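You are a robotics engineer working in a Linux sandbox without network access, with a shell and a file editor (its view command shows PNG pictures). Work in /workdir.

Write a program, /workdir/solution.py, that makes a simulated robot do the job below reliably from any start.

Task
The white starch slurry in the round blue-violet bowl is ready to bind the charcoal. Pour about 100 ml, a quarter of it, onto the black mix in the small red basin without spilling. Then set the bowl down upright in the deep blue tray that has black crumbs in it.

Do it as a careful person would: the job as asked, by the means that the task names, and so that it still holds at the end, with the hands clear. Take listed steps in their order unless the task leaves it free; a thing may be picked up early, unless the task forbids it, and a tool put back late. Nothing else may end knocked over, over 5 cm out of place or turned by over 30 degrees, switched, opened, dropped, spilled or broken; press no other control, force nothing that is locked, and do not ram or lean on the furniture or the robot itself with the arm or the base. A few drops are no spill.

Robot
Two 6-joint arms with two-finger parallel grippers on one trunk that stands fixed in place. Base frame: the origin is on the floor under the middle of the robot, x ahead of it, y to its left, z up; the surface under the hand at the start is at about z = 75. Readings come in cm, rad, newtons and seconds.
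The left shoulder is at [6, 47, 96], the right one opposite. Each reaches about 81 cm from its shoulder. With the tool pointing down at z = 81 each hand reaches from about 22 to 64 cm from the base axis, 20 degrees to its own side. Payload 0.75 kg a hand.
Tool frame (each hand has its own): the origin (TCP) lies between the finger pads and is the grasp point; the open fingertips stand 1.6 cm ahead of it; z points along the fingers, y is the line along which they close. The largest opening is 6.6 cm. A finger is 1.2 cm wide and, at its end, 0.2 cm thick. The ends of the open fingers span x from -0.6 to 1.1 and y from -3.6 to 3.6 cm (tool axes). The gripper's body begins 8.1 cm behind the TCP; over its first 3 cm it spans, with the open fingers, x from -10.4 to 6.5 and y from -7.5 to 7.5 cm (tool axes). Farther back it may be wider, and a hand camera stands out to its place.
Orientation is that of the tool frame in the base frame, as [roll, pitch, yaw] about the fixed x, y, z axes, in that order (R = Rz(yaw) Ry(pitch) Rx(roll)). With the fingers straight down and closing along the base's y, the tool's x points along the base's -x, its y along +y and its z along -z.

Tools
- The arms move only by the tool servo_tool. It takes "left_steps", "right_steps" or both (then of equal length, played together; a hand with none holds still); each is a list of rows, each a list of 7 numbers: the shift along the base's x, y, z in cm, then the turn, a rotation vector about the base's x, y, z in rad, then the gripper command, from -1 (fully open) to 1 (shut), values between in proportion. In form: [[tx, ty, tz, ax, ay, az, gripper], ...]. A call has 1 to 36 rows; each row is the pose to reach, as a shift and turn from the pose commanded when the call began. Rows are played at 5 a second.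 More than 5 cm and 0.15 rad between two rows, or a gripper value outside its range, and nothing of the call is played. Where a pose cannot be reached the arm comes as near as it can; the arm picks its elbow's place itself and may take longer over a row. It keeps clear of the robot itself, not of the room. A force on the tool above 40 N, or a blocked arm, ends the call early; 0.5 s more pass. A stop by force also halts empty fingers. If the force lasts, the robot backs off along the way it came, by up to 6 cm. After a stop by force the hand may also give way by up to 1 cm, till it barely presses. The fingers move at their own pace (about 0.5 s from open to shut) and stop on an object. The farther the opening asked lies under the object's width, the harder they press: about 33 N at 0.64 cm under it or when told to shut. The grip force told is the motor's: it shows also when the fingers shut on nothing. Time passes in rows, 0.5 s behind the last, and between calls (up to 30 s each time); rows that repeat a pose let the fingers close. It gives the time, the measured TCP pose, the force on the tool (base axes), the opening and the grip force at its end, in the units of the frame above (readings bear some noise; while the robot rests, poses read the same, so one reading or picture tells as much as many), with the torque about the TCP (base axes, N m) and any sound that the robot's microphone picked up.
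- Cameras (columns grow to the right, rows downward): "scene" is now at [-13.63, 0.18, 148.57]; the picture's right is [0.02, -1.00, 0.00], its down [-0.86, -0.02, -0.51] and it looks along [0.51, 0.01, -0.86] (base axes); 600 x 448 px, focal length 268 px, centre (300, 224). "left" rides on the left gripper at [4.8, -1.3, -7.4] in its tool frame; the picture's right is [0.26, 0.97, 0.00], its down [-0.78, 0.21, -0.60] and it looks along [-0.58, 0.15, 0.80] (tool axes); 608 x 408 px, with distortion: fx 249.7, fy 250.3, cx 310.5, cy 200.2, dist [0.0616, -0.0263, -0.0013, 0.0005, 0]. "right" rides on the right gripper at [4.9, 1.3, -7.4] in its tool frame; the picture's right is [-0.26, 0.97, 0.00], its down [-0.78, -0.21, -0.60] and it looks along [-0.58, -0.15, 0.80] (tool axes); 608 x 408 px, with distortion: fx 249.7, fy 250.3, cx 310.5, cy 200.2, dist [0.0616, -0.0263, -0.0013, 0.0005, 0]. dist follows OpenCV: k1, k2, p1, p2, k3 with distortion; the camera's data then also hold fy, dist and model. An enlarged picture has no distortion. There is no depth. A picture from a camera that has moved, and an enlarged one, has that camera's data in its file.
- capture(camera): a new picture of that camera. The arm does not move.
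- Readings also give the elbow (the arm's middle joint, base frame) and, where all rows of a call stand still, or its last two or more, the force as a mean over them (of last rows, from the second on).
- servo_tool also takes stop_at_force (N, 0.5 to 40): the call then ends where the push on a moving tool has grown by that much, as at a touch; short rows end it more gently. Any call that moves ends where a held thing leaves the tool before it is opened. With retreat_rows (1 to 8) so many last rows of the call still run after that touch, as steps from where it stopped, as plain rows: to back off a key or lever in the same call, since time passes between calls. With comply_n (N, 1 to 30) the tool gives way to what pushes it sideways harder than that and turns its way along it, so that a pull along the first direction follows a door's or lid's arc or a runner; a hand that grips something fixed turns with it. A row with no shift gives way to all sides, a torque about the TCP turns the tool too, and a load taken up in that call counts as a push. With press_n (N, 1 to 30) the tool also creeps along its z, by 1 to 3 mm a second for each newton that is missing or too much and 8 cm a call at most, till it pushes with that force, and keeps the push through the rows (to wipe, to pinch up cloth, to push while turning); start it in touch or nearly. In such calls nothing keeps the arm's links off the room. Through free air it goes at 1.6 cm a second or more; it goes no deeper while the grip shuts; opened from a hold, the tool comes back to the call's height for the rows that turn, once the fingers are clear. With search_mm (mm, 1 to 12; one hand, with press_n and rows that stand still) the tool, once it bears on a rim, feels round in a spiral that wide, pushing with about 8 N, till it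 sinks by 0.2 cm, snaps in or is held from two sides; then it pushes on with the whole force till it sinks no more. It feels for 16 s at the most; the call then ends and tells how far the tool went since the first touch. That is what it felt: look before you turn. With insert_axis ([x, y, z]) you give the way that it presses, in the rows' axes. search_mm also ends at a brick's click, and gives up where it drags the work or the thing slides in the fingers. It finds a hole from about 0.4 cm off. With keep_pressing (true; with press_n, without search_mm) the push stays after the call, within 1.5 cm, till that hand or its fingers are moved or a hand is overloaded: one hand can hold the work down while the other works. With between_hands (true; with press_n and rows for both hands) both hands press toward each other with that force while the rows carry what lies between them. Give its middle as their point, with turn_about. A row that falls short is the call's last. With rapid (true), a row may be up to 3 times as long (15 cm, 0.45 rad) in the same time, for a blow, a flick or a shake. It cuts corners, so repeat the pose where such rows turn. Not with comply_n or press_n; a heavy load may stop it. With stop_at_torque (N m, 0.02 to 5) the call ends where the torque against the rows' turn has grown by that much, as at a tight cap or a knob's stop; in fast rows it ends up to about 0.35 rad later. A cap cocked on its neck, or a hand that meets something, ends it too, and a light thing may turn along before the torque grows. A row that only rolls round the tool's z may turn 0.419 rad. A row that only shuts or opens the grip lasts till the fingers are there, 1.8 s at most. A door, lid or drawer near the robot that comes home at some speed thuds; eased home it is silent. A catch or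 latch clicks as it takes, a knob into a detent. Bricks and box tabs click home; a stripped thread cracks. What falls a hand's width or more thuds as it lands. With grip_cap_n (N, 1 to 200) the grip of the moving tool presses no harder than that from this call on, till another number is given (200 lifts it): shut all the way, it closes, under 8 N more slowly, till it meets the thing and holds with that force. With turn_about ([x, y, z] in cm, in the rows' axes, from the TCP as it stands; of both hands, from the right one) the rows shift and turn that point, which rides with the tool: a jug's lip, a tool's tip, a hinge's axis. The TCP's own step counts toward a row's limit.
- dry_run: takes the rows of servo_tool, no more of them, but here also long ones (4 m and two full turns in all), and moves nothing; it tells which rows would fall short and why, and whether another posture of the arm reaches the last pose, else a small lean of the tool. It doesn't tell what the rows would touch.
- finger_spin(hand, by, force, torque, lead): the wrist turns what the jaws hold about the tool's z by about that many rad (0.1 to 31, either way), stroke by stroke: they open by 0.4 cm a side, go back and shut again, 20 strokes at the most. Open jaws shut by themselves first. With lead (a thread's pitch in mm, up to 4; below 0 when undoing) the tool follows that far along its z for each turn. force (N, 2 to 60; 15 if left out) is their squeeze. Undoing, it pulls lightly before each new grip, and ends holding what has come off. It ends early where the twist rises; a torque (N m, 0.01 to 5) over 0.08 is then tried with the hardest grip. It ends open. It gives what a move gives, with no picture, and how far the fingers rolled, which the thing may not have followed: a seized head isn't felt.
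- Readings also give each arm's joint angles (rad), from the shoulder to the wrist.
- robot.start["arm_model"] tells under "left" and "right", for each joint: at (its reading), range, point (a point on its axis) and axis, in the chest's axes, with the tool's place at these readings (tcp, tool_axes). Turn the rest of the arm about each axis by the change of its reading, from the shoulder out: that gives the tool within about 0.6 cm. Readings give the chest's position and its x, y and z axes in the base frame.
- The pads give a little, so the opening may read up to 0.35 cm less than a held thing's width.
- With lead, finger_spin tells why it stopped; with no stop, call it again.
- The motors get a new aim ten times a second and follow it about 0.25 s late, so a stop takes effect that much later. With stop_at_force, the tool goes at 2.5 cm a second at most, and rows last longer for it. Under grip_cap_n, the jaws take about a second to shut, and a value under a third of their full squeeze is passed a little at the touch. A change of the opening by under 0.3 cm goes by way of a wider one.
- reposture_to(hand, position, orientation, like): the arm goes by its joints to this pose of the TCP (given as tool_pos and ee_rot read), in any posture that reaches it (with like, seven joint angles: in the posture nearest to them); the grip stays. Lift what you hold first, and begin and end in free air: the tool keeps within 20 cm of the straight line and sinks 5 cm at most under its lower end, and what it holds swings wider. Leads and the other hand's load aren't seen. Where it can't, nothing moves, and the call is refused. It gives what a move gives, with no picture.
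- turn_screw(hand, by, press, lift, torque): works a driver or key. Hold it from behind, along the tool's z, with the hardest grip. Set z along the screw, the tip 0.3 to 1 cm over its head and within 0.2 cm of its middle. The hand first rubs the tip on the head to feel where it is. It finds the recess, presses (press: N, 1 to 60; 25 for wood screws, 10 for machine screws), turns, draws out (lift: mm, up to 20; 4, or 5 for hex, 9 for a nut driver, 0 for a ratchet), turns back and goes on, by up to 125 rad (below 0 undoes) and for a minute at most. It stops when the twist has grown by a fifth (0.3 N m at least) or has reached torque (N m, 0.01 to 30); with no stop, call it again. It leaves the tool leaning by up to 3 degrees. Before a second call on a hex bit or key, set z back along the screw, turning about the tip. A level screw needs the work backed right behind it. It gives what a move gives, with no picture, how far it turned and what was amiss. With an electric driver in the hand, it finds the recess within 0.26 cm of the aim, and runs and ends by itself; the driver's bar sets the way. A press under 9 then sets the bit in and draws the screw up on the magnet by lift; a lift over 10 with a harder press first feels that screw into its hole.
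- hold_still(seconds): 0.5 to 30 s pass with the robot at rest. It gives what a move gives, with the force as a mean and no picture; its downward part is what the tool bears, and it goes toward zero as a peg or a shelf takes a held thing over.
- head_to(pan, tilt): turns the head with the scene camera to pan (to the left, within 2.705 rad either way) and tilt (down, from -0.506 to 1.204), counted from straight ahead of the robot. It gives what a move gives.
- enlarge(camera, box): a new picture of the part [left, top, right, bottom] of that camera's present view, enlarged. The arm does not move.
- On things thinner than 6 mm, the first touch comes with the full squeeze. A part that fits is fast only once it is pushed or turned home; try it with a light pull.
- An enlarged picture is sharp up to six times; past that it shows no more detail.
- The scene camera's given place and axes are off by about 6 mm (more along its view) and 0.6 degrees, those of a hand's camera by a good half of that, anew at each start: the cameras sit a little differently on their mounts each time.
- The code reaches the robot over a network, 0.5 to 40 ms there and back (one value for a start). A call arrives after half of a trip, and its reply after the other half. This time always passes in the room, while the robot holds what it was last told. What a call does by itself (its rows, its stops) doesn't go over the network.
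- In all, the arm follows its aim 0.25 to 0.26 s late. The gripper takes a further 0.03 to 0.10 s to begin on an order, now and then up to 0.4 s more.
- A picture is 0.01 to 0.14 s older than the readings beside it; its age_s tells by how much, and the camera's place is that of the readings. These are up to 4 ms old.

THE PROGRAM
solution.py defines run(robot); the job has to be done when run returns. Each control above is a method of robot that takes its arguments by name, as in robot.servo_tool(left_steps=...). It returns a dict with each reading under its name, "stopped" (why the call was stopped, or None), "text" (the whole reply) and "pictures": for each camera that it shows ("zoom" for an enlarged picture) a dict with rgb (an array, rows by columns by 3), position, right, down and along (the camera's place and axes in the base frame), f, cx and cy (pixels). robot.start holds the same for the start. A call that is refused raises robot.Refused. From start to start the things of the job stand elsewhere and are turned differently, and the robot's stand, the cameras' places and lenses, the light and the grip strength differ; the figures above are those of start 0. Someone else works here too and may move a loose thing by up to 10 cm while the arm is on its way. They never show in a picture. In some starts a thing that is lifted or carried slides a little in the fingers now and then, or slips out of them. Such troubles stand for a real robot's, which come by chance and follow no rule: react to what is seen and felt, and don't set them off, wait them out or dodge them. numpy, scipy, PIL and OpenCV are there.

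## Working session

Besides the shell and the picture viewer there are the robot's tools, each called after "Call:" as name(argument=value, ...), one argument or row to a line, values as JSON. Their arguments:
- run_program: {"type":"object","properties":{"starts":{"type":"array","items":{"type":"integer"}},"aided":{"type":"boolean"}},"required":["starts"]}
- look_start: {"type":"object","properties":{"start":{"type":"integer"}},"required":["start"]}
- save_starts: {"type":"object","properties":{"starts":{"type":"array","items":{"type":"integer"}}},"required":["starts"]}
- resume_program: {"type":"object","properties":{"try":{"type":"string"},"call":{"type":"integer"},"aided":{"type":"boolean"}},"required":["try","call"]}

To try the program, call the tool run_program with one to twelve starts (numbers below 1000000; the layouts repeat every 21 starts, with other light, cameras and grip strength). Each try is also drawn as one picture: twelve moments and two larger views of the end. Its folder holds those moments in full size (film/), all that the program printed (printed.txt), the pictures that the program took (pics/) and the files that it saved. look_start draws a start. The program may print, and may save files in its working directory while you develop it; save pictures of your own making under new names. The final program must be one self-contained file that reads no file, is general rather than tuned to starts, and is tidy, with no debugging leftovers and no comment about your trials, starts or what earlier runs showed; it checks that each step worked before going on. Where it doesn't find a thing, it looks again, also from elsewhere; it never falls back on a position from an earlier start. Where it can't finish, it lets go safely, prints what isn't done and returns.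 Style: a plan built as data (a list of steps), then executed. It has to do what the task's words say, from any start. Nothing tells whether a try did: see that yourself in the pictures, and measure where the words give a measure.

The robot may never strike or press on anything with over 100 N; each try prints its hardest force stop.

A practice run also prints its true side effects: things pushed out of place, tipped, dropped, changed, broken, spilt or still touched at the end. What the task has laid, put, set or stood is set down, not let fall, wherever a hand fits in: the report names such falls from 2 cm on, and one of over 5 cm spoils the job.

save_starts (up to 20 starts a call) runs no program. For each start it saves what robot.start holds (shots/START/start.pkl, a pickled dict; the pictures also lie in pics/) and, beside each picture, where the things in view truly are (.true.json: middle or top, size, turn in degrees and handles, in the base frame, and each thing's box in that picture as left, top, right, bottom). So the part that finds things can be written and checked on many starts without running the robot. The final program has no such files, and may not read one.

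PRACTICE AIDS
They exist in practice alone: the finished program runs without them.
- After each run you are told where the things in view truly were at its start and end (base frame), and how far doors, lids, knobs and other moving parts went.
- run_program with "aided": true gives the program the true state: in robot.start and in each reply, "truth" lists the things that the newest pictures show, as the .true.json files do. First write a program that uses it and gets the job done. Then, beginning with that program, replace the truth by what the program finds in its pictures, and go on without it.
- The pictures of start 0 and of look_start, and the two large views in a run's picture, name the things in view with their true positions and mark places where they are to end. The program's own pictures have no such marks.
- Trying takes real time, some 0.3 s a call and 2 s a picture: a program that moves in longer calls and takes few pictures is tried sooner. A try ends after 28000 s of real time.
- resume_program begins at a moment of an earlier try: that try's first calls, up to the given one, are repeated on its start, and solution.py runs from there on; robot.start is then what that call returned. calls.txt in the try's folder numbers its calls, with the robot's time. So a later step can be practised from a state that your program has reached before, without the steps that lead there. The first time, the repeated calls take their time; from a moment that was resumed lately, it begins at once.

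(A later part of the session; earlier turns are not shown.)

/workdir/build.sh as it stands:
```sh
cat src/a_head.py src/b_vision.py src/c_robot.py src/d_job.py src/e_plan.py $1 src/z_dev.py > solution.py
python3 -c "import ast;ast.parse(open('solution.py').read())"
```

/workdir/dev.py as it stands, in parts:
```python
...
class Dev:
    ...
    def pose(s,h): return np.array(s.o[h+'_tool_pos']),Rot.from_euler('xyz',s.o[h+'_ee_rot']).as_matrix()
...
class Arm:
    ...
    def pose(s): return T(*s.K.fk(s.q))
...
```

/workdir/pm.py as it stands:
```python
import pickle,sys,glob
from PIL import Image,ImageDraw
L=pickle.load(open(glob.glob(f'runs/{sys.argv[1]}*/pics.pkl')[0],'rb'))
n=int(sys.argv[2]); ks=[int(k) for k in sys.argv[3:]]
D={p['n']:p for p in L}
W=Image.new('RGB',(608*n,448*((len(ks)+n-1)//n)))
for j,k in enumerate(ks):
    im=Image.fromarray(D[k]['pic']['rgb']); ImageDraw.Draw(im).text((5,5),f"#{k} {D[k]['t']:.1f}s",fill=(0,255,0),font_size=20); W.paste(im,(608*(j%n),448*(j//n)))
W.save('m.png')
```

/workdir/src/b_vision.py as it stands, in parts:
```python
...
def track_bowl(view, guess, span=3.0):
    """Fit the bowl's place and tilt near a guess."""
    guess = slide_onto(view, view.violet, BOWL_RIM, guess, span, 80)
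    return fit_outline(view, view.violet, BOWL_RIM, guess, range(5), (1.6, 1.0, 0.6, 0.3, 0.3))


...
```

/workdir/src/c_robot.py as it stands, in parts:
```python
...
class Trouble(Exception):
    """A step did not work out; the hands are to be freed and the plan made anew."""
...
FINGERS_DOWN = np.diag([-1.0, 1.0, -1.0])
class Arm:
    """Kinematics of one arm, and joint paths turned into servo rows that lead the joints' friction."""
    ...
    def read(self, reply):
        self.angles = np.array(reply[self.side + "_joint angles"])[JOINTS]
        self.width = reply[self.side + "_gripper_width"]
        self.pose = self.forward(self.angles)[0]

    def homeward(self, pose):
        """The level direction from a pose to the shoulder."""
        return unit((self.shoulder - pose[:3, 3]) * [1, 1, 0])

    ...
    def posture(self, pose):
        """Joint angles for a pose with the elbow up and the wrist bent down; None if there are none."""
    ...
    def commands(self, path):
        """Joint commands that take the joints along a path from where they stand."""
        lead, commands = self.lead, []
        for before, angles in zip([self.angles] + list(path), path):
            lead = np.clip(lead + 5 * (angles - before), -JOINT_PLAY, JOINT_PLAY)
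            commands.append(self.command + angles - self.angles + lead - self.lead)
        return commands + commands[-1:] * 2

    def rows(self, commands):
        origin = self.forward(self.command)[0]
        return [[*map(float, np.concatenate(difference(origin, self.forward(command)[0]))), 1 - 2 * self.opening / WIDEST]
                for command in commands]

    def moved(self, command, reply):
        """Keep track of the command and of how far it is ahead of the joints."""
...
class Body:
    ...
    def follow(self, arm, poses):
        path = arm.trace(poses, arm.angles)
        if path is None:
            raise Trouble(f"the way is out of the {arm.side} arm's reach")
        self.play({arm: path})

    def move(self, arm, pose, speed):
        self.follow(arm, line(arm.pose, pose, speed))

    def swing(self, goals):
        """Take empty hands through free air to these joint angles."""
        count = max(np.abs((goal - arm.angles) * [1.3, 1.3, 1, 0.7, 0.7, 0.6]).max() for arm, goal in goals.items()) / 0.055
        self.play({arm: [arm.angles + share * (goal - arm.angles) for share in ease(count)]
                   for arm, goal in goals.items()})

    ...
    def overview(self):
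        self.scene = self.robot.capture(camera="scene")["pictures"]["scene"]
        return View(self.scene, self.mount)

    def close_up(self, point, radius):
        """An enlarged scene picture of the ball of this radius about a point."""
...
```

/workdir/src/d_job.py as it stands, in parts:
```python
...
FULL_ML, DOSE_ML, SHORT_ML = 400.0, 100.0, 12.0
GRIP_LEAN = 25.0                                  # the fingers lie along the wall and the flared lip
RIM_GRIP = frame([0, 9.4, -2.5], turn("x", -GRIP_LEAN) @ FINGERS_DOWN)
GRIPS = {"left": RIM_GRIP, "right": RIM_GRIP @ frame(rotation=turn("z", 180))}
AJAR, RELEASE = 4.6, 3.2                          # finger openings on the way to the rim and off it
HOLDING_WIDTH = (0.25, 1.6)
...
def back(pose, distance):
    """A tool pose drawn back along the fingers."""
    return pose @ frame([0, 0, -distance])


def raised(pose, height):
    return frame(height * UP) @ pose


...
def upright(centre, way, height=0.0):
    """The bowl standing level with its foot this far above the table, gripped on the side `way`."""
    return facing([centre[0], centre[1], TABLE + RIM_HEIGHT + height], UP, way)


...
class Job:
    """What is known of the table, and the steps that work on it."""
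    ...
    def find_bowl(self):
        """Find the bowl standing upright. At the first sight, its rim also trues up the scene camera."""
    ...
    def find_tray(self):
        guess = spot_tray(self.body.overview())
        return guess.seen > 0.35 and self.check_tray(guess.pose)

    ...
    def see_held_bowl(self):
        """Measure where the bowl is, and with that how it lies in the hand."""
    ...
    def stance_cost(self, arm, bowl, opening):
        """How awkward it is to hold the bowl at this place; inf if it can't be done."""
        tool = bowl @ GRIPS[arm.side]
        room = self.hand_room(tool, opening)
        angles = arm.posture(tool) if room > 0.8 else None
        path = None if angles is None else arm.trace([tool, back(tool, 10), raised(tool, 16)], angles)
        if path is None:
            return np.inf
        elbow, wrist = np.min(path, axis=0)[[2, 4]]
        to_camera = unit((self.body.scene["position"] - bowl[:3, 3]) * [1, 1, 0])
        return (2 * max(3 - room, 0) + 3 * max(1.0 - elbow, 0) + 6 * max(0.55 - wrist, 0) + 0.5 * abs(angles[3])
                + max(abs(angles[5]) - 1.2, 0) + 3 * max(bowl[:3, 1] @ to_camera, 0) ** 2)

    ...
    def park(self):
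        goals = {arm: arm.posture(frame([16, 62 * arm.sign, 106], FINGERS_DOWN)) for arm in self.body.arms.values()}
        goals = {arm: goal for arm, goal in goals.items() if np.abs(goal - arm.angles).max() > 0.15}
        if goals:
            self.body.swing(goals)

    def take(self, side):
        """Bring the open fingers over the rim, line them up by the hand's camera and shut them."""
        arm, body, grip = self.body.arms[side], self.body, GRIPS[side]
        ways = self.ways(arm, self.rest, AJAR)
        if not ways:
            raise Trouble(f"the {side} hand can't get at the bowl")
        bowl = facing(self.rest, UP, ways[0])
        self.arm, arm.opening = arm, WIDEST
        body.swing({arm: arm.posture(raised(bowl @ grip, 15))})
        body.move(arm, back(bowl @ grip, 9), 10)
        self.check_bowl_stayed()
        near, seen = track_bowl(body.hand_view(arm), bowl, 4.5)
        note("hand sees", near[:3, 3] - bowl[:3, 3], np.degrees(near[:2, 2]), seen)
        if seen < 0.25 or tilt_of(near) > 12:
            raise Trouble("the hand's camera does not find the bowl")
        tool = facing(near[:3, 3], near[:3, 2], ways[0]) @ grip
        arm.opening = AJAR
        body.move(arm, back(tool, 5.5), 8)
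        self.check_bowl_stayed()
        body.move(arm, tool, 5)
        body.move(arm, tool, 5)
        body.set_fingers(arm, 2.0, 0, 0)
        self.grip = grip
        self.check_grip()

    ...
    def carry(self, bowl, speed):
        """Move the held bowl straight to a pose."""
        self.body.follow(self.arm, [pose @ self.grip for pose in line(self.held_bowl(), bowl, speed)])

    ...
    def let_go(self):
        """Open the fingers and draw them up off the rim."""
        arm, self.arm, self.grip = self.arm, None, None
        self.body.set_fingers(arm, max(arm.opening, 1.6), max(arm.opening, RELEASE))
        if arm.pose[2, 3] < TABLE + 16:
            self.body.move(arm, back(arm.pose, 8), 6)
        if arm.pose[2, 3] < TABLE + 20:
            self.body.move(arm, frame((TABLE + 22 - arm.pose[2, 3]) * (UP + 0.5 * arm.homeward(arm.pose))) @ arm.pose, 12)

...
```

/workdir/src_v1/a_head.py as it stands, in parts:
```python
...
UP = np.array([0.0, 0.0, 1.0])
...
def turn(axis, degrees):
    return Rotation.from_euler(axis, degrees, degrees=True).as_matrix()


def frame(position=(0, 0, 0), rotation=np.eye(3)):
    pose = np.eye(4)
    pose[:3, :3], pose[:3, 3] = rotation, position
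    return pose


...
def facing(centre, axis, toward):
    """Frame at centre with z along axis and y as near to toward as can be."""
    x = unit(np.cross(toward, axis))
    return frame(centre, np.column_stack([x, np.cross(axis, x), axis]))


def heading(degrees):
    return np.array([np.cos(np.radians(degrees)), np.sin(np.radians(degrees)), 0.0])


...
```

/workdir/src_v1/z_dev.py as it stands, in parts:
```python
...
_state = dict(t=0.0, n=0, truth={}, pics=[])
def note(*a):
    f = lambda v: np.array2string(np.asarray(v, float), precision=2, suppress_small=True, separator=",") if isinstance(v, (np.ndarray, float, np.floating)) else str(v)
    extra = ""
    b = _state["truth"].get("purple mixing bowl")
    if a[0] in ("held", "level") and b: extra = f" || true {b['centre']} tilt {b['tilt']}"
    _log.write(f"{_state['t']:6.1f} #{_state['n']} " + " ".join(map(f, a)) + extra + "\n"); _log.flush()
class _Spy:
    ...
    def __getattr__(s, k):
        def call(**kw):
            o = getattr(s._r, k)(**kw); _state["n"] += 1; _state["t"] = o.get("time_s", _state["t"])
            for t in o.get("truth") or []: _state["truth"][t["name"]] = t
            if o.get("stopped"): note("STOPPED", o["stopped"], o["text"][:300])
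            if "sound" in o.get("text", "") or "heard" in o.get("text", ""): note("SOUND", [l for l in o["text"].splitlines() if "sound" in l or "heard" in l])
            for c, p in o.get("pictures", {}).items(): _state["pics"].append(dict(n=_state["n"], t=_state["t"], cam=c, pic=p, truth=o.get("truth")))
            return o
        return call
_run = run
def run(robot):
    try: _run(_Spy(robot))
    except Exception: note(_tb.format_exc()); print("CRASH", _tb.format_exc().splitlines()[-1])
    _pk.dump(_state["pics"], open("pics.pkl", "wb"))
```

```bash
cd /workdir && cut -c1-230 runs/014_start3/notes.txt | sed 's/, /,/g' | awk 'NR<4 || NR>15'; python3 pm.py 013_start3 3 31 53 75 30 33 106
```

```text
['stopped','text','time_s','left_tool_pos','left_ee_rot','left_contact_force','left_wrist_torque','left_gripper_width','left_finger_force','left_joint angles','left_elbow','right_tool_pos','right_ee_rot','right_contac
hold t 38.8 pos [48.5,5.92,82.71] w 0.5 ff 32.7 F [12.5,-11.0,-22.6] T [0.32,0.0,0.06] q [0.717,0.805,0.0,1.134,0.187,0.941,0.965] None [([51.3,-2.6,81.0],4)]
hold t 39.8 pos [48.53,5.89,82.81] w 0.51 ff 33.2 F [13.4,-12.3,-21.7] T [0.27,0.02,0.03] q [0.717,0.803,0.0,1.133,0.187,0.941,0.965] None [([51.4,-2.6,81.1],4)]
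hold t 52.8 pos [48.71,5.72,83.55] w 0.51 ff 32.8 F [17.3,-14.8,-17.7] T [0.39,0.1,0.05] q [0.719,0.794,0.0,1.127,0.185,0.942,0.965] None [([51.6,-2.8,81.9],3)]
hold t 53.8 pos [48.72,5.71,83.6] w 0.51 ff 32.7 F [17.9,-15.0,-17.7] T [0.41,0.12,-0.01] q [0.719,0.792,0.0,1.127,0.185,0.942,0.965] None [([51.6,-2.8,82.0],3)]
up t 54.5 pos [48.55,5.83,83.6] w 0.51 ff 32.5 F [10.3,-10.2,-20.6] T [0.28,-0.05,0.03] q [0.719,0.792,0.0,1.127,0.185,0.953,0.967] None [([51.4,-2.7,81.9],4)]
up t 55.2 pos [48.64,5.7,84.06] w 1.19 ff 6.8 F [11.8,-5.5,-18.1] T [-0.02,-0.2,-0.07] q [0.719,0.789,0.0,1.117,0.183,0.965,0.97] None [([51.4,-3.7,80.4],2)]
up t 56.0 pos [48.92,5.38,86.56] w 1.23 ff 33.0 F [0.1,0.3,-13.3] T [-0.23,-0.22,0.07] q [0.719,0.752,0.0,1.107,0.183,0.976,0.974] None [([52.2,-4.4,80.7],5)]
up t 56.9 pos [48.9,5.37,87.11] w 1.2 ff 33.3 F [0.7,-0.3,-13.0] T [-0.09,-0.1,-0.02] q [0.721,0.745,0.0,1.1,0.18,0.99,0.979] None [([52.1,-4.3,80.9],7)]
up t 57.6 pos [48.91,5.3,87.65] w 1.2 ff 33.0 F [1.2,0.2,-13.3] T [-0.11,-0.14,0.0] q [0.723,0.742,0.0,1.089,0.175,1.004,0.988] None [([52.2,-4.1,81.1],9)]
up t 58.3 pos [48.94,5.26,88.12] w 1.19 ff 32.8 F [0.8,-0.4,-12.3] T [-0.09,-0.12,-0.02] q [0.723,0.738,0.0,1.077,0.175,1.019,0.99] None [([52.2,-3.9,81.3],10)]
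up t 59.0 pos [48.94,5.27,88.55] w 1.17 ff 32.9 F [0.0,-2.0,-13.7] T [-0.06,-0.13,0.02] q [0.723,0.735,0.0,1.07,0.173,1.031,0.993] None [([52.1,-3.7,81.5],12)]
up t 59.7 pos [49.03,5.18,89.19] w 1.19 ff 33.6 F [0.6,-0.2,-13.2] T [-0.13,-0.08,-0.02] q [0.723,0.733,0.0,1.049,0.171,1.051,0.997] None [([52.1,-3.5,81.8],15)]
up t 60.4 pos [49.01,5.19,89.57] w 1.18 ff 32.7 F [0.7,-1.4,-14.1] T [-0.12,-0.16,0.03] q [0.723,0.73,0.0,1.042,0.169,1.063,0.998] None [([52.0,-3.3,81.9],16)]
up t 61.1 pos [49.03,5.2,90.02] w 1.18 ff 33.4 F [-0.7,-2.0,-14.1] T [-0.1,-0.13,0.04] q [0.723,0.728,0.0,1.031,0.169,1.077,1.0] None [([52.0,-3.0,82.1],18)]
up t 61.8 pos [49.08,5.16,90.58] w 1.14 ff 32.4 F [0.9,-1.7,-13.5] T [-0.13,-0.13,-0.04] q [0.721,0.723,0.0,1.021,0.168,1.089,1.004] None [([51.9,-2.7,82.3],21)]
up t 62.5 pos [49.14,5.11,91.18] w 1.14 ff 33.6 F [4.4,-3.8,-12.3] T [-0.14,-0.16,0.0] q [0.721,0.721,0.0,1.005,0.166,1.105,1.007] None [([51.8,-2.3,82.5],23)]
hold t 64.0 pos [49.13,5.1,91.36] w 1.13 ff 32.6 F [3.4,-2.6,-10.9] T [-0.12,-0.16,0.01] q [0.721,0.719,0.0,1.004,0.166,1.107,1.007] None [([51.8,-2.2,82.6],24)]
hold t 65.5 pos [49.18,5.1,91.45] w 1.13 ff 33.2 F [3.0,-4.9,-10.9] T [-0.11,-0.16,0.01] q [0.721,0.717,0.0,1.004,0.166,1.107,1.007] None [([51.8,-2.2,82.6],25)]
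hold t 67.0 pos [49.21,5.06,91.57] w 1.13 ff 32.9 F [4.8,-6.0,-10.4] T [-0.12,-0.12,-0.02] q [0.721,0.716,0.0,1.002,0.166,1.107,1.007] None [([51.8,-2.1,82.7],25)]
hold t 68.5 pos [49.19,5.05,91.65] w 1.12 ff 33.1 F [6.3,-5.5,-9.0] T [-0.11,-0.12,0.02] q [0.721,0.716,0.0,1.002,0.166,1.107,1.007] None [([51.8,-2.0,82.7],26)]
hold t 70.0 pos [49.19,5.05,91.73] w 1.12 ff 33.2 F [7.0,-6.7,-9.0] T [-0.09,-0.11,0.0] q [0.721,0.714,0.0,1.0,0.166,1.107,1.007] None [([51.7,-2.0,82.7],26)]
hold t 71.5 pos [49.22,5.03,91.82] w 1.12 ff 32.4 F [7.1,-6.4,-9.1] T [-0.06,-0.13,-0.01] q [0.721,0.714,0.0,1.0,0.166,1.108,1.007] None [([51.7,-1.9,82.8],27)]
hold t 73.0 pos [49.24,5.02,91.91] w 1.08 ff 33.2 F [7.5,-7.4,-7.7] T [-0.07,-0.12,-0.01] q [0.721,0.712,0.0,0.998,0.166,1.108,1.007] None [([51.7,-1.9,82.8],27)]
hold t 74.5 pos [49.23,5.01,91.96] w 1.08 ff 33.0 F [8.1,-7.0,-7.7] T [-0.04,-0.07,0.02] q [0.723,0.712,0.0,0.998,0.166,1.108,1.007] None [([51.7,-1.8,82.8],27)]
hold t 76.0 pos [49.24,5.03,92.0] w 1.08 ff 33.0 F [7.2,-7.5,-7.6] T [0.03,-0.08,0.04] q [0.721,0.71,0.0,0.998,0.164,1.108,1.007] None [([51.7,-1.8,82.8],28)]
hold t 77.5 pos [49.24,5.07,92.04] w 1.08 ff 33.6 F [7.4,-8.3,-9.0] T [0.04,-0.04,0.06] q [0.721,0.71,0.0,0.998,0.164,1.108,1.007] None [([51.7,-1.7,82.8],28)]
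down t 78.2 pos [49.25,5.07,92.0] w 1.08 ff 33.1 F [23.3,-19.8,0.9] T [0.42,0.36,-0.09] q [0.721,0.707,0.0,1.005,0.164,1.1,1.007] None [([51.8,-1.7,82.8],28)]
down t 79.0 pos [49.33,5.0,91.9] w 1.08 ff 33.4 F [21.6,-18.2,1.9] T [0.28,0.32,-0.13] q [0.721,0.705,0.0,1.016,0.168,1.084,1.005] None [([51.9,-1.9,82.8],27)]
down t 79.7 pos [49.38,4.93,91.81] w 1.08 ff 33.2 F [18.9,-17.2,3.4] T [0.17,0.27,-0.15] q [0.721,0.702,0.0,1.025,0.169,1.07,1.004] None [([52.0,-2.0,82.8],27)]
down t 80.4 pos [49.46,4.88,91.7] w 1.08 ff 32.9 F [18.6,-15.5,5.1] T [0.1,0.32,-0.15] q [0.721,0.702,0.0,1.035,0.173,1.054,0.998] None [([52.1,-2.1,82.7],26)]
down t 81.1 pos [49.5,4.95,91.53] w 1.08 ff 33.2 F [17.6,-14.8,6.2] T [-0.01,0.23,-0.12] q [0.719,0.696,0.0,1.047,0.173,1.038,0.998] None [([52.2,-2.1,82.7],25)]
down t 81.8 pos [49.59,4.92,91.43] w 1.08 ff 33.0 F [14.2,-12.8,7.0] T [-0.01,0.23,-0.13] q [0.719,0.696,0.0,1.054,0.175,1.025,0.997] None [([52.3,-2.3,82.6],25)]
down t 82.5 pos [49.58,4.95,91.08] w 1.09 ff 33.2 F [13.4,-11.7,6.4] T [0.0,0.17,-0.07] q [0.719,0.696,0.0,1.068,0.175,1.011,0.995] None [([52.4,-2.4,82.5],23)]
down t 83.2 pos [49.66,4.93,90.94] w 1.08 ff 32.8 F [10.5,-8.1,7.4] T [0.01,0.19,-0.09] q [0.719,0.696,0.0,1.073,0.176,0.998,0.991] None [([52.5,-2.5,82.5],23)]
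down t 83.9 pos [49.63,4.97,90.51] w 1.09 ff 32.6 F [8.2,-7.3,6.9] T [0.02,0.16,-0.04] q [0.719,0.696,0.0,1.089,0.176,0.981,0.99] None [([52.5,-2.7,82.3],21)]
down t 84.6 pos [49.65,4.96,90.31] w 1.09 ff 33.2 F [7.2,-4.7,7.4] T [0.0,0.17,-0.07] q [0.719,0.696,0.0,1.098,0.178,0.969,0.986] None [([52.6,-2.9,82.2],20)]
down t 85.3 pos [49.69,4.91,90.19] w 1.09 ff 32.9 F [4.0,-1.7,9.7] T [0.03,0.19,-0.11] q [0.719,0.696,0.0,1.103,0.18,0.958,0.983] None [([52.7,-3.0,82.2],20)]
down t 86.0 pos [49.73,4.9,89.81] w 1.09 ff 32.9 F [3.4,-1.2,9.1] T [0.02,0.17,-0.07] q [0.719,0.698,0.0,1.11,0.182,0.944,0.979] None [([52.8,-3.2,82.1],18)]
up t 86.7 pos [49.69,4.93,89.77] w 1.09 ff 33.2 F [-0.2,0.1,3.0] T [-0.38,-0.43,0.05] q [0.717,0.698,0.0,1.112,0.182,0.946,0.979] None [([52.8,-3.2,82.0],18)]
up t 87.4 pos [49.49,5.08,89.67] w 1.09 ff 32.3 F [-11.6,10.4,-2.3] T [-0.43,-0.38,0.06] q [0.719,0.698,0.0,1.112,0.182,0.96,0.979] None [([52.7,-3.1,82.0],17)]
up t 88.1 pos [49.38,5.15,89.74] w 1.09 ff 33.1 F [-15.9,14.3,-5.2] T [-0.36,-0.3,0.09] q [0.719,0.7,0.0,1.107,0.18,0.974,0.983] None [([52.6,-2.9,82.0],18)]
up t 88.8 pos [49.3,5.23,89.87] w 1.09 ff 33.8 F [-15.7,13.2,-6.4] T [-0.19,-0.24,0.09] q [0.719,0.7,0.0,1.1,0.178,0.988,0.984] None [([52.4,-2.8,82.1],18)]
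up t 89.5 pos [49.26,5.28,90.0] w 1.09 ff 32.7 F [-14.9,13.0,-6.7] T [-0.1,-0.18,0.1] q [0.719,0.7,0.0,1.094,0.176,0.998,0.988] None [([52.3,-2.7,82.1],19)]
up t 90.2 pos [49.32,5.24,90.43] w 1.08 ff 33.2 F [-13.9,11.6,-7.5] T [-0.17,-0.22,0.07] q [0.719,0.7,0.0,1.079,0.175,1.018,0.99] None [([52.2,-2.5,82.3],21)]
up t 90.9 pos [49.29,5.25,90.66] w 1.08 ff 32.9 F [-12.3,10.6,-8.0] T [-0.15,-0.19,0.05] q [0.719,0.7,0.0,1.07,0.173,1.03,0.991] None [([52.1,-2.3,82.4],22)]
up t 91.7 pos [49.25,5.26,90.9] w 1.07 ff 33.0 F [-11.4,9.9,-8.7] T [-0.2,-0.15,0.0] q [0.719,0.7,0.0,1.059,0.173,1.042,0.995] None [([52.1,-2.2,82.5],23)]
up t 92.3 pos [49.25,5.28,91.22] w 1.1 ff 32.9 F [-10.3,8.7,-10.2] T [-0.11,-0.19,0.02] q [0.719,0.7,0.0,1.049,0.169,1.058,0.998] None [([52.0,-1.9,82.6],24)]
up t 93.1 pos [49.22,5.38,91.48] w 1.11 ff 33.0 F [-14.3,13.3,-11.1] T [0.25,-0.05,0.04] q [0.719,0.7,0.0,1.038,0.166,1.077,1.0] None [([51.8,-1.7,82.7],26)]
up t 93.8 pos [49.27,5.36,91.98] w 1.11 ff 33.1 F [-13.6,12.6,-11.3] T [0.25,0.01,0.04] q [0.719,0.7,0.0,1.021,0.162,1.093,1.004] None [([51.9,-1.7,83.2],26)]
up t 94.5 pos [49.23,5.36,92.3] w 1.11 ff 33.2 F [-12.1,10.8,-12.0] T [0.22,-0.02,0.03] q [0.719,0.7,0.0,1.009,0.161,1.11,1.007] None [([51.8,-1.6,83.5],26)]
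in t 95.2 pos [49.03,5.56,91.67] w 1.11 ff 33.1 F [21.4,-18.4,-4.2] T [0.69,0.48,-0.03] q [0.719,0.7,0.0,1.03,0.161,1.101,1.007] None [([51.6,-1.4,82.8],27)]
in t 95.9 pos [48.76,5.78,91.61] w 1.11 ff 33.2 F [25.0,-21.5,-4.1] T [0.49,0.2,-0.01] q [0.719,0.681,0.0,1.065,0.162,1.08,1.007] None [([51.3,-1.2,82.7],26)]
in t 96.6 pos [48.37,6.14,91.61] w 1.11 ff 32.4 F [23.9,-21.3,-5.1] T [0.59,0.23,-0.01] q [0.719,0.66,0.0,1.103,0.164,1.065,1.004] None [([50.9,-0.8,82.7],26)]
in t 97.3 pos [48.0,6.45,91.62] w 1.11 ff 33.1 F [24.1,-21.5,-4.6] T [0.62,0.24,-0.01] q [0.719,0.641,0.0,1.134,0.166,1.052,1.0] None [([50.5,-0.5,82.7],26)]
in t 98.0 pos [47.63,6.8,91.63] w 1.11 ff 32.9 F [22.4,-20.8,-5.3] T [0.52,0.17,-0.02] q [0.719,0.621,0.0,1.168,0.168,1.038,0.997] None [([50.2,-0.2,82.7],26)]
in t 98.7 pos [47.26,7.13,91.63] w 1.11 ff 33.0 F [21.8,-21.7,-4.9] T [0.57,0.29,-0.03] q [0.717,0.604,0.0,1.199,0.169,1.026,0.993] None [([49.8,0.2,82.7],26)]
in t 99.4 pos [46.89,7.49,91.63] w 1.11 ff 33.7 F [22.5,-20.7,-5.2] T [0.58,0.26,-0.04] q [0.717,0.585,0.0,1.234,0.171,1.012,0.99] None [([49.4,0.5,82.7],26)]
in t 100.1 pos [46.54,7.86,91.65] w 1.11 ff 32.7 F [22.3,-20.2,-5.3] T [0.62,0.29,-0.04] q [0.717,0.567,0.0,1.262,0.173,1.004,0.984] None [([49.1,0.9,82.7],27)]
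in t 100.8 pos [46.15,8.22,91.66] w 1.11 ff 32.9 F [21.1,-19.9,-5.9] T [0.76,0.36,-0.03] q [0.717,0.548,0.0,1.297,0.175,0.988,0.983] None [([48.7,1.3,82.7],27)]
in t 101.5 pos [45.76,8.58,91.67] w 1.11 ff 33.5 F [20.7,-19.8,-6.2] T [0.66,0.33,-0.07] q [0.716,0.531,0.0,1.325,0.176,0.979,0.979] None [([48.3,1.6,82.8],27)]
in t 102.2 pos [45.45,8.88,91.67] w 1.11 ff 33.1 F [20.8,-20.1,-7.7] T [0.8,0.33,-0.04] q [0.716,0.515,0.0,1.351,0.176,0.969,0.976] None [([48.0,2.0,82.8],27)]
in t 102.9 pos [45.06,9.25,91.68] w 1.11 ff 33.3 F [20.1,-19.0,-7.2] T [0.79,0.35,-0.06] q [0.716,0.497,0.0,1.381,0.178,0.958,0.972] None [([47.5,2.3,82.8],27)]
out t 103.6 pos [45.13,9.19,91.92] w 1.11 ff 33.2 F [-4.7,3.0,-14.2] T [0.33,-0.08,0.09] q [0.716,0.496,0.0,1.375,0.178,0.962,0.972] None [([47.7,2.3,83.0],27)]
out t 104.3 pos [45.56,8.79,92.84] w 1.11 ff 33.0 F [-12.4,9.4,-11.2] T [0.3,-0.05,0.1] q [0.716,0.496,0.0,1.347,0.178,0.97,0.972] None [([48.2,1.8,84.0],26)]
out t 105.0 pos [45.92,8.48,93.73] w 1.11 ff 33.3 F [-18.2,13.7,-9.1] T [0.24,0.01,0.04] q [0.714,0.496,0.0,1.321,0.178,0.983,0.974] None [([48.6,1.4,85.0],25)]
out t 105.8 pos [46.35,8.15,93.84] w 1.11 ff 32.7 F [-18.8,15.6,-9.2] T [0.23,0.02,0.06] q [0.714,0.511,0.0,1.29,0.176,0.993,0.976] None [([49.1,1.0,85.2],25)]
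out t 106.5 pos [46.77,7.76,93.8] w 1.11 ff 32.9 F [-18.6,16.7,-8.8] T [0.23,0.01,0.02] q [0.714,0.532,0.0,1.257,0.175,1.007,0.979] None [([49.5,0.6,85.1],25)]
out t 107.2 pos [47.11,7.48,93.85] w 1.11 ff 33.1 F [-19.8,17.2,-8.8] T [0.21,-0.02,0.03] q [0.714,0.55,0.0,1.225,0.173,1.021,0.984] None [([49.9,0.3,85.1],25)]
out t 107.9 pos [47.55,7.12,93.7] w 1.11 ff 33.0 F [-18.8,17.7,-9.6] T [0.24,-0.01,0.02] q [0.714,0.572,0.0,1.192,0.171,1.031,0.99] None [([50.3,0.0,85.0],25)]
out t 108.6 pos [47.93,6.78,93.72] w 1.11 ff 33.2 F [-19.7,18.7,-9.4] T [0.24,0.01,0.05] q [0.714,0.592,0.0,1.157,0.169,1.047,0.991] None [([50.7,-0.3,85.0],25)]
out t 109.3 pos [48.26,6.47,93.66] w 1.11 ff 33.2 F [-20.8,18.2,-9.4] T [0.21,0.0,0.05] q [0.716,0.611,0.0,1.126,0.168,1.059,0.995] None [([51.0,-0.6,85.0],25)]
out t 110.0 pos [48.62,6.03,93.59] w 1.11 ff 33.0 F [-20.6,19.4,-9.6] T [0.22,0.03,0.02] q [0.717,0.635,0.0,1.086,0.164,1.075,1.0] None [([51.4,-1.1,84.9],25)]
out t 110.7 pos [49.04,5.68,93.66] w 1.11 ff 33.4 F [-22.2,20.7,-10.4] T [0.23,0.01,0.05] q [0.717,0.656,0.0,1.045,0.164,1.093,1.002] None [([51.8,-1.4,85.0],25)]
out t 111.4 pos [49.41,5.33,93.67] w 1.11 ff 32.9 F [-21.5,19.8,-9.3] T [0.22,0.04,0.03] q [0.717,0.679,0.0,1.005,0.162,1.112,1.005] None [([52.1,-1.8,85.0],25)]
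[{'name': 'purple mixing bowl','centre': [52.1,-1.8,85.0],'size': [22.6,22.2,10.3],'yaw': 90.0,'tilt': 25,'foot_top_z': [74.4,95.6]},{'name': 'red basin','centre': [56.4,20.8,79.1],'size': [17.9,17.7,8.2],'yaw': 
```

View /workdir/m.png

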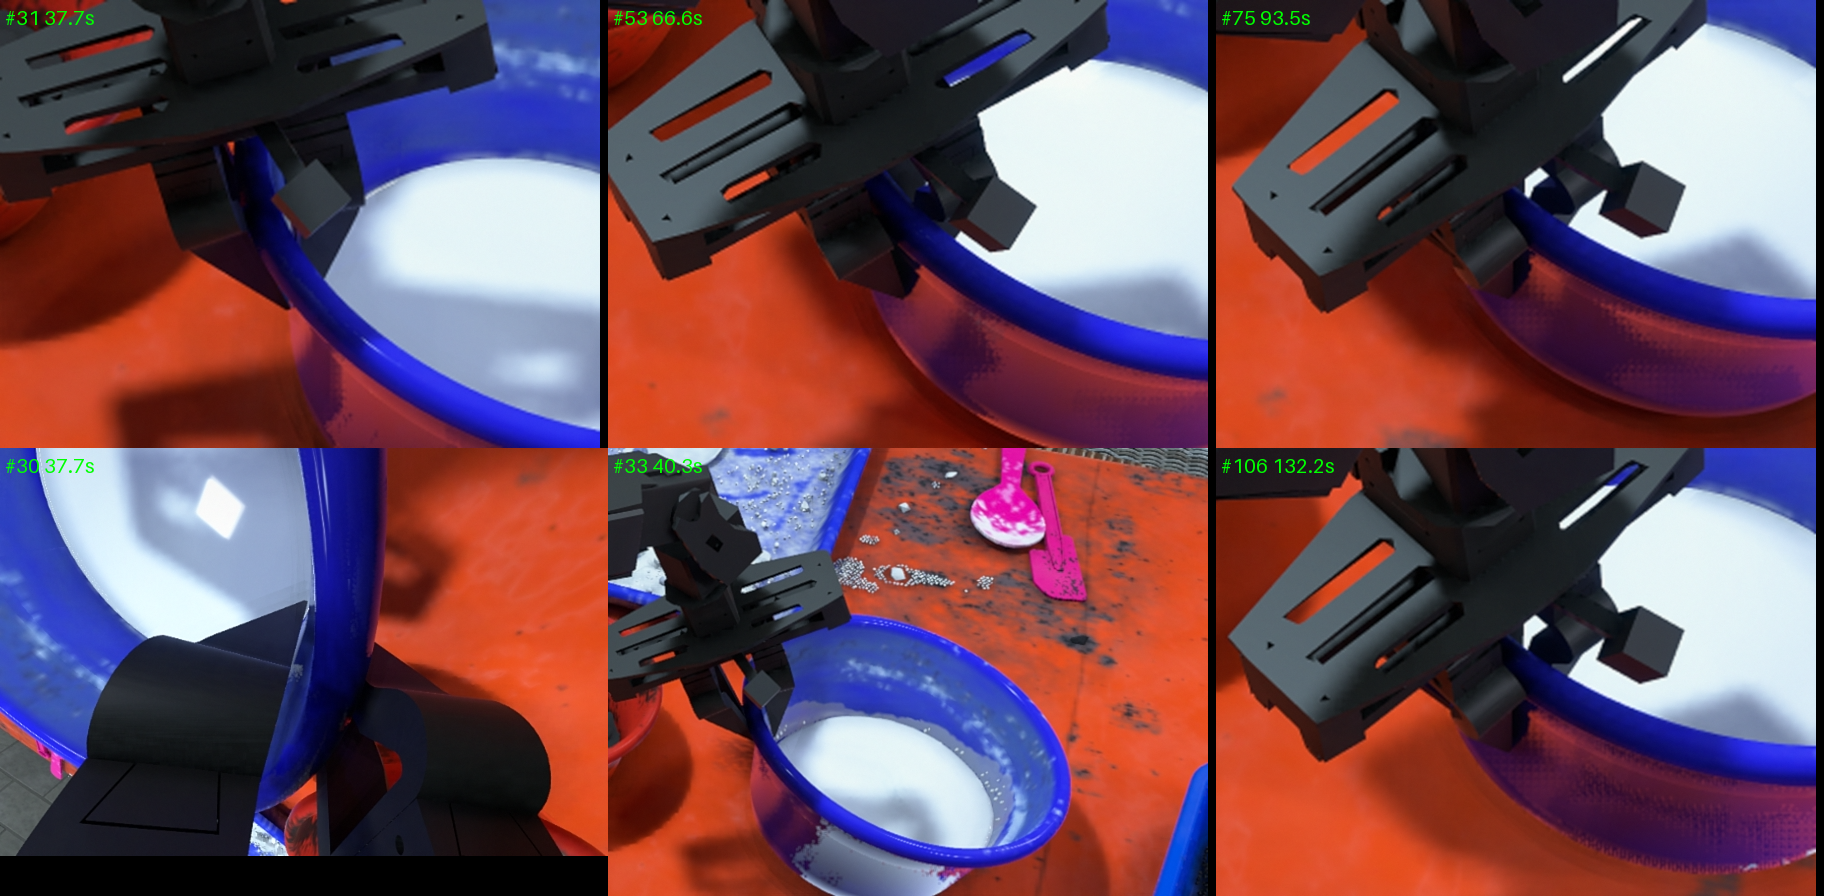

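```bash
cd /workdir && python3 - <<'E'
s=open('src/z_dev.py').read()
s=s.replace('''_run = run
''','''_J = []
_moved = Arm.moved
def _spy_moved(s, command, reply):
    before = s.angles.copy(); _moved(s, command, reply); p = s.side + "_"
    _J.append(dict(n=_state["n"], t=reply["time_s"], side=s.side, before=before, q=s.angles.copy(), cmd=np.array(command), lead=s.lead.copy(), F=reply[p + "contact_force"], T=reply[p + "wrist_torque"], w=s.width, ff=reply[p + "finger_force"], opening=s.opening, stopped=reply["stopped"], bowl=_state["truth"].get("purple mixing bowl"), step=_state.get("step")))
    if s.opening == 0 and reply[p + "finger_force"] < 25: note("WEAK", reply[p + "finger_force"], s.width)
Arm.moved = _spy_moved
_run = run
''')
s=s.replace('''    _pk.dump(_state["pics"]''','''    _pk.dump(dict(J=_J, start={k: v for k, v in robot.start.items() if k != "pictures"}), open("joints.pkl", "wb"))
    _pk.dump(_state["pics"]''')
s=s.replace('''    extra = ""
''','''    extra = ""
    if a[0] == "==": _state["step"] = a[1]
''')
s=s.replace('o["stopped"], o["text"][:300])','o["stopped"])')
open('src/z_dev.py','w').write(s)
s=open('src/d_job.py').read()
s=s.replace('''GRIP_LEAN = 25.0                                  # the fingers lie along the wall and the flared lip
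RIM_GRIP = frame([0, 9.4, -2.5], turn("x", -GRIP_LEAN) @ FINGERS_DOWN)
GRIPS = {"left": RIM_GRIP, "right": RIM_GRIP @ frame(rotation=turn("z", 180))}
''','''HANDS = {"left": FINGERS_DOWN, "right": FINGERS_DOWN @ turn("z", 180)}
# Tool poses in the bowl's frame: deep on the wall with the fingers along it, and where the hand looks from.
GRIPS = {side: frame([0, 8.6, -5.0], turn("x", -20) @ hand) for side, hand in HANDS.items()}
LOOKOUTS = {side: frame([0, 13.0, 5.5], turn("x", -25) @ hand) for side, hand in HANDS.items()}
''')
s=s.replace('''        body.swing({arm: arm.posture(raised(bowl @ grip, 15))})
        body.move(arm, back(bowl @ grip, 9), 10)
''','''        body.swing({arm: arm.posture(raised(bowl @ grip, 17))})
        body.move(arm, bowl @ LOOKOUTS[side], 10)
''').replace("back(tool, 5.5), 8)","back(tool, 8.2), 8)").replace("back(arm.pose, 8), 6)","back(arm.pose, 10), 6)").replace("raised(tool, 16)]","raised(tool, 17)]")
open('src/d_job.py','w').write(s)
E
cat > x_slip.py <<'E'
def run(robot):
    job = Job(robot)
    job.body.park(); robot.head_to(pan=0, tilt=0.9); job.find_bowl(); job.find_tray()
    T = _state["truth"]; job.basin = frame([*T["red basin"]["centre"][:2], 82.8])
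    def state(tag):
        b = T["purple mixing bowl"]; a = job.arm; j = _J[-1]
        note(tag, "w", j["w"], "ff", j["ff"], "F", j["F"], round(float(np.linalg.norm(j["F"]))), "tcp", a.pose[:3, 3], b["centre"], b["tilt"], "rel", a.pose[:3, 3] - b["centre"])
        if a.width > 0.9 or a.width < 0.2: raise Trouble("slid")
    for rep in range(3):
        note("=====", rep)
        try:
            job.take("left"); arm = job.arm
            level = facing(job.bowl[:3, 3], UP, job.bowl[:3, 1])
            for k in range(12):
                job.body.follow(arm, [raised(arm.pose, 0.9)]); state("up")
                if T["purple mixing bowl"]["centre"][2] > 84: break
            home = arm.homeward(arm.pose); side = np.cross(UP, home)
            for d in (-1, 1, -1, 1):
                for k in range(4):
                    path = [arm.angles + np.array([d * 0.012, 0, 0, 0, 0, 0])]
                    cmd = arm.commands(path)[:1]
                    arm.moved(cmd[-1], robot.servo_tool(left_steps=arm.rows(cmd))); state("side")
            for d in (1, -1):
                job.carry(frame(d * 4 * home + 4.5 * UP + (d < 0) * 4 * home) @ level, 2); state("radial")
            for h in (7, 4, 2):
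                job.carry(raised(level, h), 2); state("vert")
        except Trouble as t:
            note("TROUBLE", t)
        try:
            job.see_held_bowl()
            job.carry(raised(level, -2), 2); job.see_held_bowl()
        except Trouble as t:
            note("TROUBLE", t)
        job.let_go()
        job.bowl = upright(T["purple mixing bowl"]["centre"], heading(90))
        job.body.overview()
        job.bowl = track_bowl(job.body.close_up(job.bowl[:3, 3], 14), job.bowl).pose; job.rest = job.bowl[:3, 3]


E
sh build.sh x_slip.py
```

```text
(no output)
```

Call:
run_program(
  starts=[3,8,1,2,6,11],
  aided=true,
)

```text
start 3: the program ran to its end; ended at 0 s after 0 calls; force stops 0; side effects: none; picture: runs/015_start3/film.png
truly, at the start (base frame, cm): purple mixing bowl middle [52.0, -3.0, 80.1], turned 90.0 degrees; red basin middle [56.4, 20.8, 79.1], turned 73.0 degrees; blue tray top [44.5, -35.1, 75.4], turned 167.0 degrees; steel pipe mould middle [50.5, -37.0, 81.2], turned -91.0 degrees; deep blue tray middle [44.5, -35.1, 78.0], turned 167.0 degrees
truly, at the end (base frame, cm): purple mixing bowl middle [52.0, -3.0, 80.1], turned 90.0 degrees; red basin middle [56.4, 20.8, 79.1], turned 73.0 degrees; blue tray top [44.5, -35.1, 75.4], turned 167.0 degrees; steel pipe mould middle [50.5, -37.0, 81.2], turned -91.0 degrees; deep blue tray middle [44.5, -35.1, 78.0], turned 167.0 degrees
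CRASH AttributeError: 'Body' object has no attribute 'park'

start 8: the program ran to its end; ended at 0 s after 0 calls; force stops 0; side effects: none; picture: runs/015_start8/film.png
truly, at the start (base frame, cm): purple mixing bowl middle [49.7, 2.5, 80.1], turned 97.0 degrees; red basin middle [58.4, 28.0, 79.1], turned 92.0 degrees; blue tray top [51.7, -32.5, 75.4], turned -97.0 degrees; steel pipe mould middle [53.0, -26.3, 81.2], turned 5.0 degrees
truly, at the end (base frame, cm): purple mixing bowl middle [49.7, 2.5, 80.1], turned 97.0 degrees; red basin middle [58.4, 28.0, 79.1], turned 92.0 degrees; blue tray top [51.7, -32.5, 75.4], turned -97.0 degrees; steel pipe mould middle [53.0, -26.3, 81.2], turned 5.0 degrees
CRASH AttributeError: 'Body' object has no attribute 'park'

start 1: the program ran to its end; ended at 0 s after 0 calls; force stops 0; side effects: none; picture: runs/015_start1/film.png
truly, at the start (base frame, cm): purple mixing bowl middle [44.6, 10.3, 80.1], turned 70.0 degrees; red basin middle [53.5, 39.6, 79.1], turned 111.0 degrees; blue tray top [47.8, -30.5, 75.4], turned 174.0 degrees; deep blue tray middle [47.8, -30.5, 78.0], turned 174.0 degrees; steel pipe mould middle [54.0, -31.7, 81.2], turned -84.0 degrees
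truly, at the end (base frame, cm): purple mixing bowl middle [44.6, 10.3, 80.1], turned 70.0 degrees; red basin middle [53.5, 39.6, 79.1], turned 111.0 degrees; blue tray top [47.8, -30.5, 75.4], turned 174.0 degrees; deep blue tray middle [47.8, -30.5, 78.0], turned 174.0 degrees; steel pipe mould middle [54.0, -31.7, 81.2], turned -84.0 degrees
CRASH AttributeError: 'Body' object has no attribute 'park'

start 2: the program ran to its end; ended at 0 s after 0 calls; force stops 0; side effects: none; picture: runs/015_start2/film.png
truly, at the start (base frame, cm): purple mixing bowl middle [41.4, 5.5, 80.1], turned -168.0 degrees; red basin middle [50.5, 37.4, 79.1], turned 162.0 degrees; blue tray top [44.9, -37.9, 75.4], turned 38.0 degrees; steel pipe mould middle [39.7, -41.5, 81.2], turned 141.0 degrees; deep blue tray middle [44.9, -37.9, 78.0], turned 38.0 degrees
truly, at the end (base frame, cm): purple mixing bowl middle [41.4, 5.5, 80.1], turned -168.0 degrees; red basin middle [50.5, 37.4, 79.1], turned 162.0 degrees; blue tray top [44.9, -37.9, 75.4], turned 38.0 degrees; steel pipe mould middle [39.7, -41.5, 81.2], turned 141.0 degrees; deep blue tray middle [44.9, -37.9, 78.0], turned 38.0 degrees
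CRASH AttributeError: 'Body' object has no attribute 'park'

start 6: the program ran to its end; ended at 0 s after 0 calls; force stops 0; side effects: none; picture: runs/015_start6/film.png
truly, at the start (base frame, cm): purple mixing bowl middle [48.5, -0.9, 80.1], turned -172.0 degrees; red basin middle [57.5, 33.9, 79.1], turned -41.0 degrees; blue tray top [44.5, -38.7, 75.4], turned 95.0 degrees; deep blue tray middle [44.5, -38.7, 78.0], turned 95.0 degrees; steel pipe mould middle [44.6, -45.0, 81.2], turned -163.0 degrees
truly, at the end (base frame, cm): purple mixing bowl middle [48.5, -0.9, 80.1], turned -172.0 degrees; red basin middle [57.5, 33.9, 79.1], turned -41.0 degrees; blue tray top [44.5, -38.7, 75.4], turned 95.0 degrees; deep blue tray middle [44.5, -38.7, 78.0], turned 95.0 degrees; steel pipe mould middle [44.6, -45.0, 81.2], turned -163.0 degrees
CRASH AttributeError: 'Body' object has no attribute 'park'

start 11: the program ran to its end; ended at 0 s after 0 calls; force stops 0; side effects: none; picture: runs/015_start11/film.png
truly, at the start (base frame, cm): purple mixing bowl middle [52.9, -3.8, 80.1], turned 180.0 degrees; red basin middle [56.0, 30.6, 79.1], turned 129.0 degrees; blue tray top [49.0, -46.1, 75.4], turned 154.0 degrees
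truly, at the end (base frame, cm): purple mixing bowl middle [52.9, -3.8, 80.1], turned 180.0 degrees; red basin middle [56.0, 30.6, 79.1], turned 129.0 degrees; blue tray top [49.0, -46.1, 75.4], turned 154.0 degrees
CRASH AttributeError: 'Body' object has no attribute 'park'
```

```bash
cd /workdir && sed -i 's/job.body.park()/job.park()/' x_slip.py && sh build.sh x_slip.py
```

```text
(no output)
```

Call:
run_program(
  starts=[3,8,1,2,6,11],
  aided=true,
)

```text
start 3: the program ran to its end; ended at 119 s after 84 calls; force stops 3, the hardest at 40 N; side effects: none; picture: runs/016_start3/film.png
truly, at the start (base frame, cm): purple mixing bowl middle [52.0, -3.0, 80.1], turned 90.0 degrees; red basin middle [56.4, 20.8, 79.1], turned 73.0 degrees; blue tray top [44.5, -35.1, 75.4], turned 167.0 degrees; steel pipe mould middle [50.5, -37.0, 81.2], turned -91.0 degrees; deep blue tray middle [44.5, -35.1, 78.0], turned 167.0 degrees
truly, at the end (base frame, cm): purple mixing bowl middle [52.4, -3.1, 80.1], turned 97.0 degrees; red basin middle [56.4, 20.8, 79.1], turned 73.0 degrees; blue tray top [44.5, -35.1, 75.4], turned 167.0 degrees

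start 8: the program ran to its end; ended at 200 s after 147 calls; force stops 0; side effects: none; picture: runs/016_start8/film.png
truly, at the start (base frame, cm): purple mixing bowl middle [49.7, 2.5, 80.1], turned 97.0 degrees; red basin middle [58.4, 28.0, 79.1], turned 92.0 degrees; blue tray top [51.7, -32.5, 75.4], turned -97.0 degrees; steel pipe mould middle [53.0, -26.3, 81.2], turned 5.0 degrees
truly, at the end (base frame, cm): purple mixing bowl middle [51.7, 0.9, 80.1], turned 99.0 degrees; red basin middle [58.4, 28.0, 79.1], turned 92.0 degrees; blue tray top [51.7, -32.5, 75.4], turned -97.0 degrees; steel pipe mould middle [53.0, -26.3, 81.2], turned 5.0 degrees

start 1: the program ran to its end; ended at 197 s after 145 calls; force stops 0; side effects: none; picture: runs/016_start1/film.png
truly, at the start (base frame, cm): purple mixing bowl middle [44.6, 10.3, 80.1], turned 70.0 degrees; red basin middle [53.5, 39.6, 79.1], turned 111.0 degrees; blue tray top [47.8, -30.5, 75.4], turned 174.0 degrees; deep blue tray middle [47.8, -30.5, 78.0], turned 174.0 degrees; steel pipe mould middle [54.0, -31.7, 81.2], turned -84.0 degrees
truly, at the end (base frame, cm): purple mixing bowl middle [46.1, 10.5, 80.1], turned 74.0 degrees; red basin middle [53.5, 39.6, 79.1], turned 111.0 degrees; blue tray top [47.8, -30.5, 75.4], turned 174.0 degrees; starch lump middle [81.6, 11.9, 75.4], turned -120.0 degrees

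start 2: the program ran to its end; ended at 194 s after 146 calls; force stops 0; side effects: none; picture: runs/016_start2/film.png
truly, at the start (base frame, cm): purple mixing bowl middle [41.4, 5.5, 80.1], turned -168.0 degrees; red basin middle [50.5, 37.4, 79.1], turned 162.0 degrees; blue tray top [44.9, -37.9, 75.4], turned 38.0 degrees; steel pipe mould middle [39.7, -41.5, 81.2], turned 141.0 degrees; deep blue tray middle [44.9, -37.9, 78.0], turned 38.0 degrees
truly, at the end (base frame, cm): purple mixing bowl middle [42.9, 4.3, 80.1], turned -167.0 degrees; red basin middle [50.5, 37.4, 79.1], turned 162.0 degrees; blue tray top [44.9, -37.9, 75.4], turned 38.0 degrees; steel pipe mould middle [39.7, -41.5, 81.2], turned 141.0 degrees

start 6: the program ran to its end; ended at 173 s after 126 calls; force stops 1, the hardest at 40 N; side effects: none; picture: runs/016_start6/film.png
truly, at the start (base frame, cm): purple mixing bowl middle [48.5, -0.9, 80.1], turned -172.0 degrees; red basin middle [57.5, 33.9, 79.1], turned -41.0 degrees; blue tray top [44.5, -38.7, 75.4], turned 95.0 degrees; deep blue tray middle [44.5, -38.7, 78.0], turned 95.0 degrees; steel pipe mould middle [44.6, -45.0, 81.2], turned -163.0 degrees
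truly, at the end (base frame, cm): purple mixing bowl middle [48.3, -2.3, 80.1], turned 175.0 degrees; red basin middle [57.5, 33.9, 79.1], turned -41.0 degrees; blue tray top [44.5, -38.7, 75.4], turned 95.0 degrees; steel pipe mould middle [44.6, -45.0, 81.2], turned -163.0 degrees

start 11: the program ran to its end; ended at 142 s after 102 calls; force stops 4, the hardest at 40 N; side effects: none; picture: runs/016_start11/film.png
truly, at the start (base frame, cm): purple mixing bowl middle [52.9, -3.8, 80.1], turned 180.0 degrees; red basin middle [56.0, 30.6, 79.1], turned 129.0 degrees; blue tray top [49.0, -46.1, 75.4], turned 154.0 degrees
truly, at the end (base frame, cm): purple mixing bowl middle [52.5, -3.5, 80.1], turned 179.0 degrees; red basin middle [56.0, 30.6, 79.1], turned 129.0 degrees; blue tray top [49.0, -46.1, 75.4], turned 154.0 degrees
```

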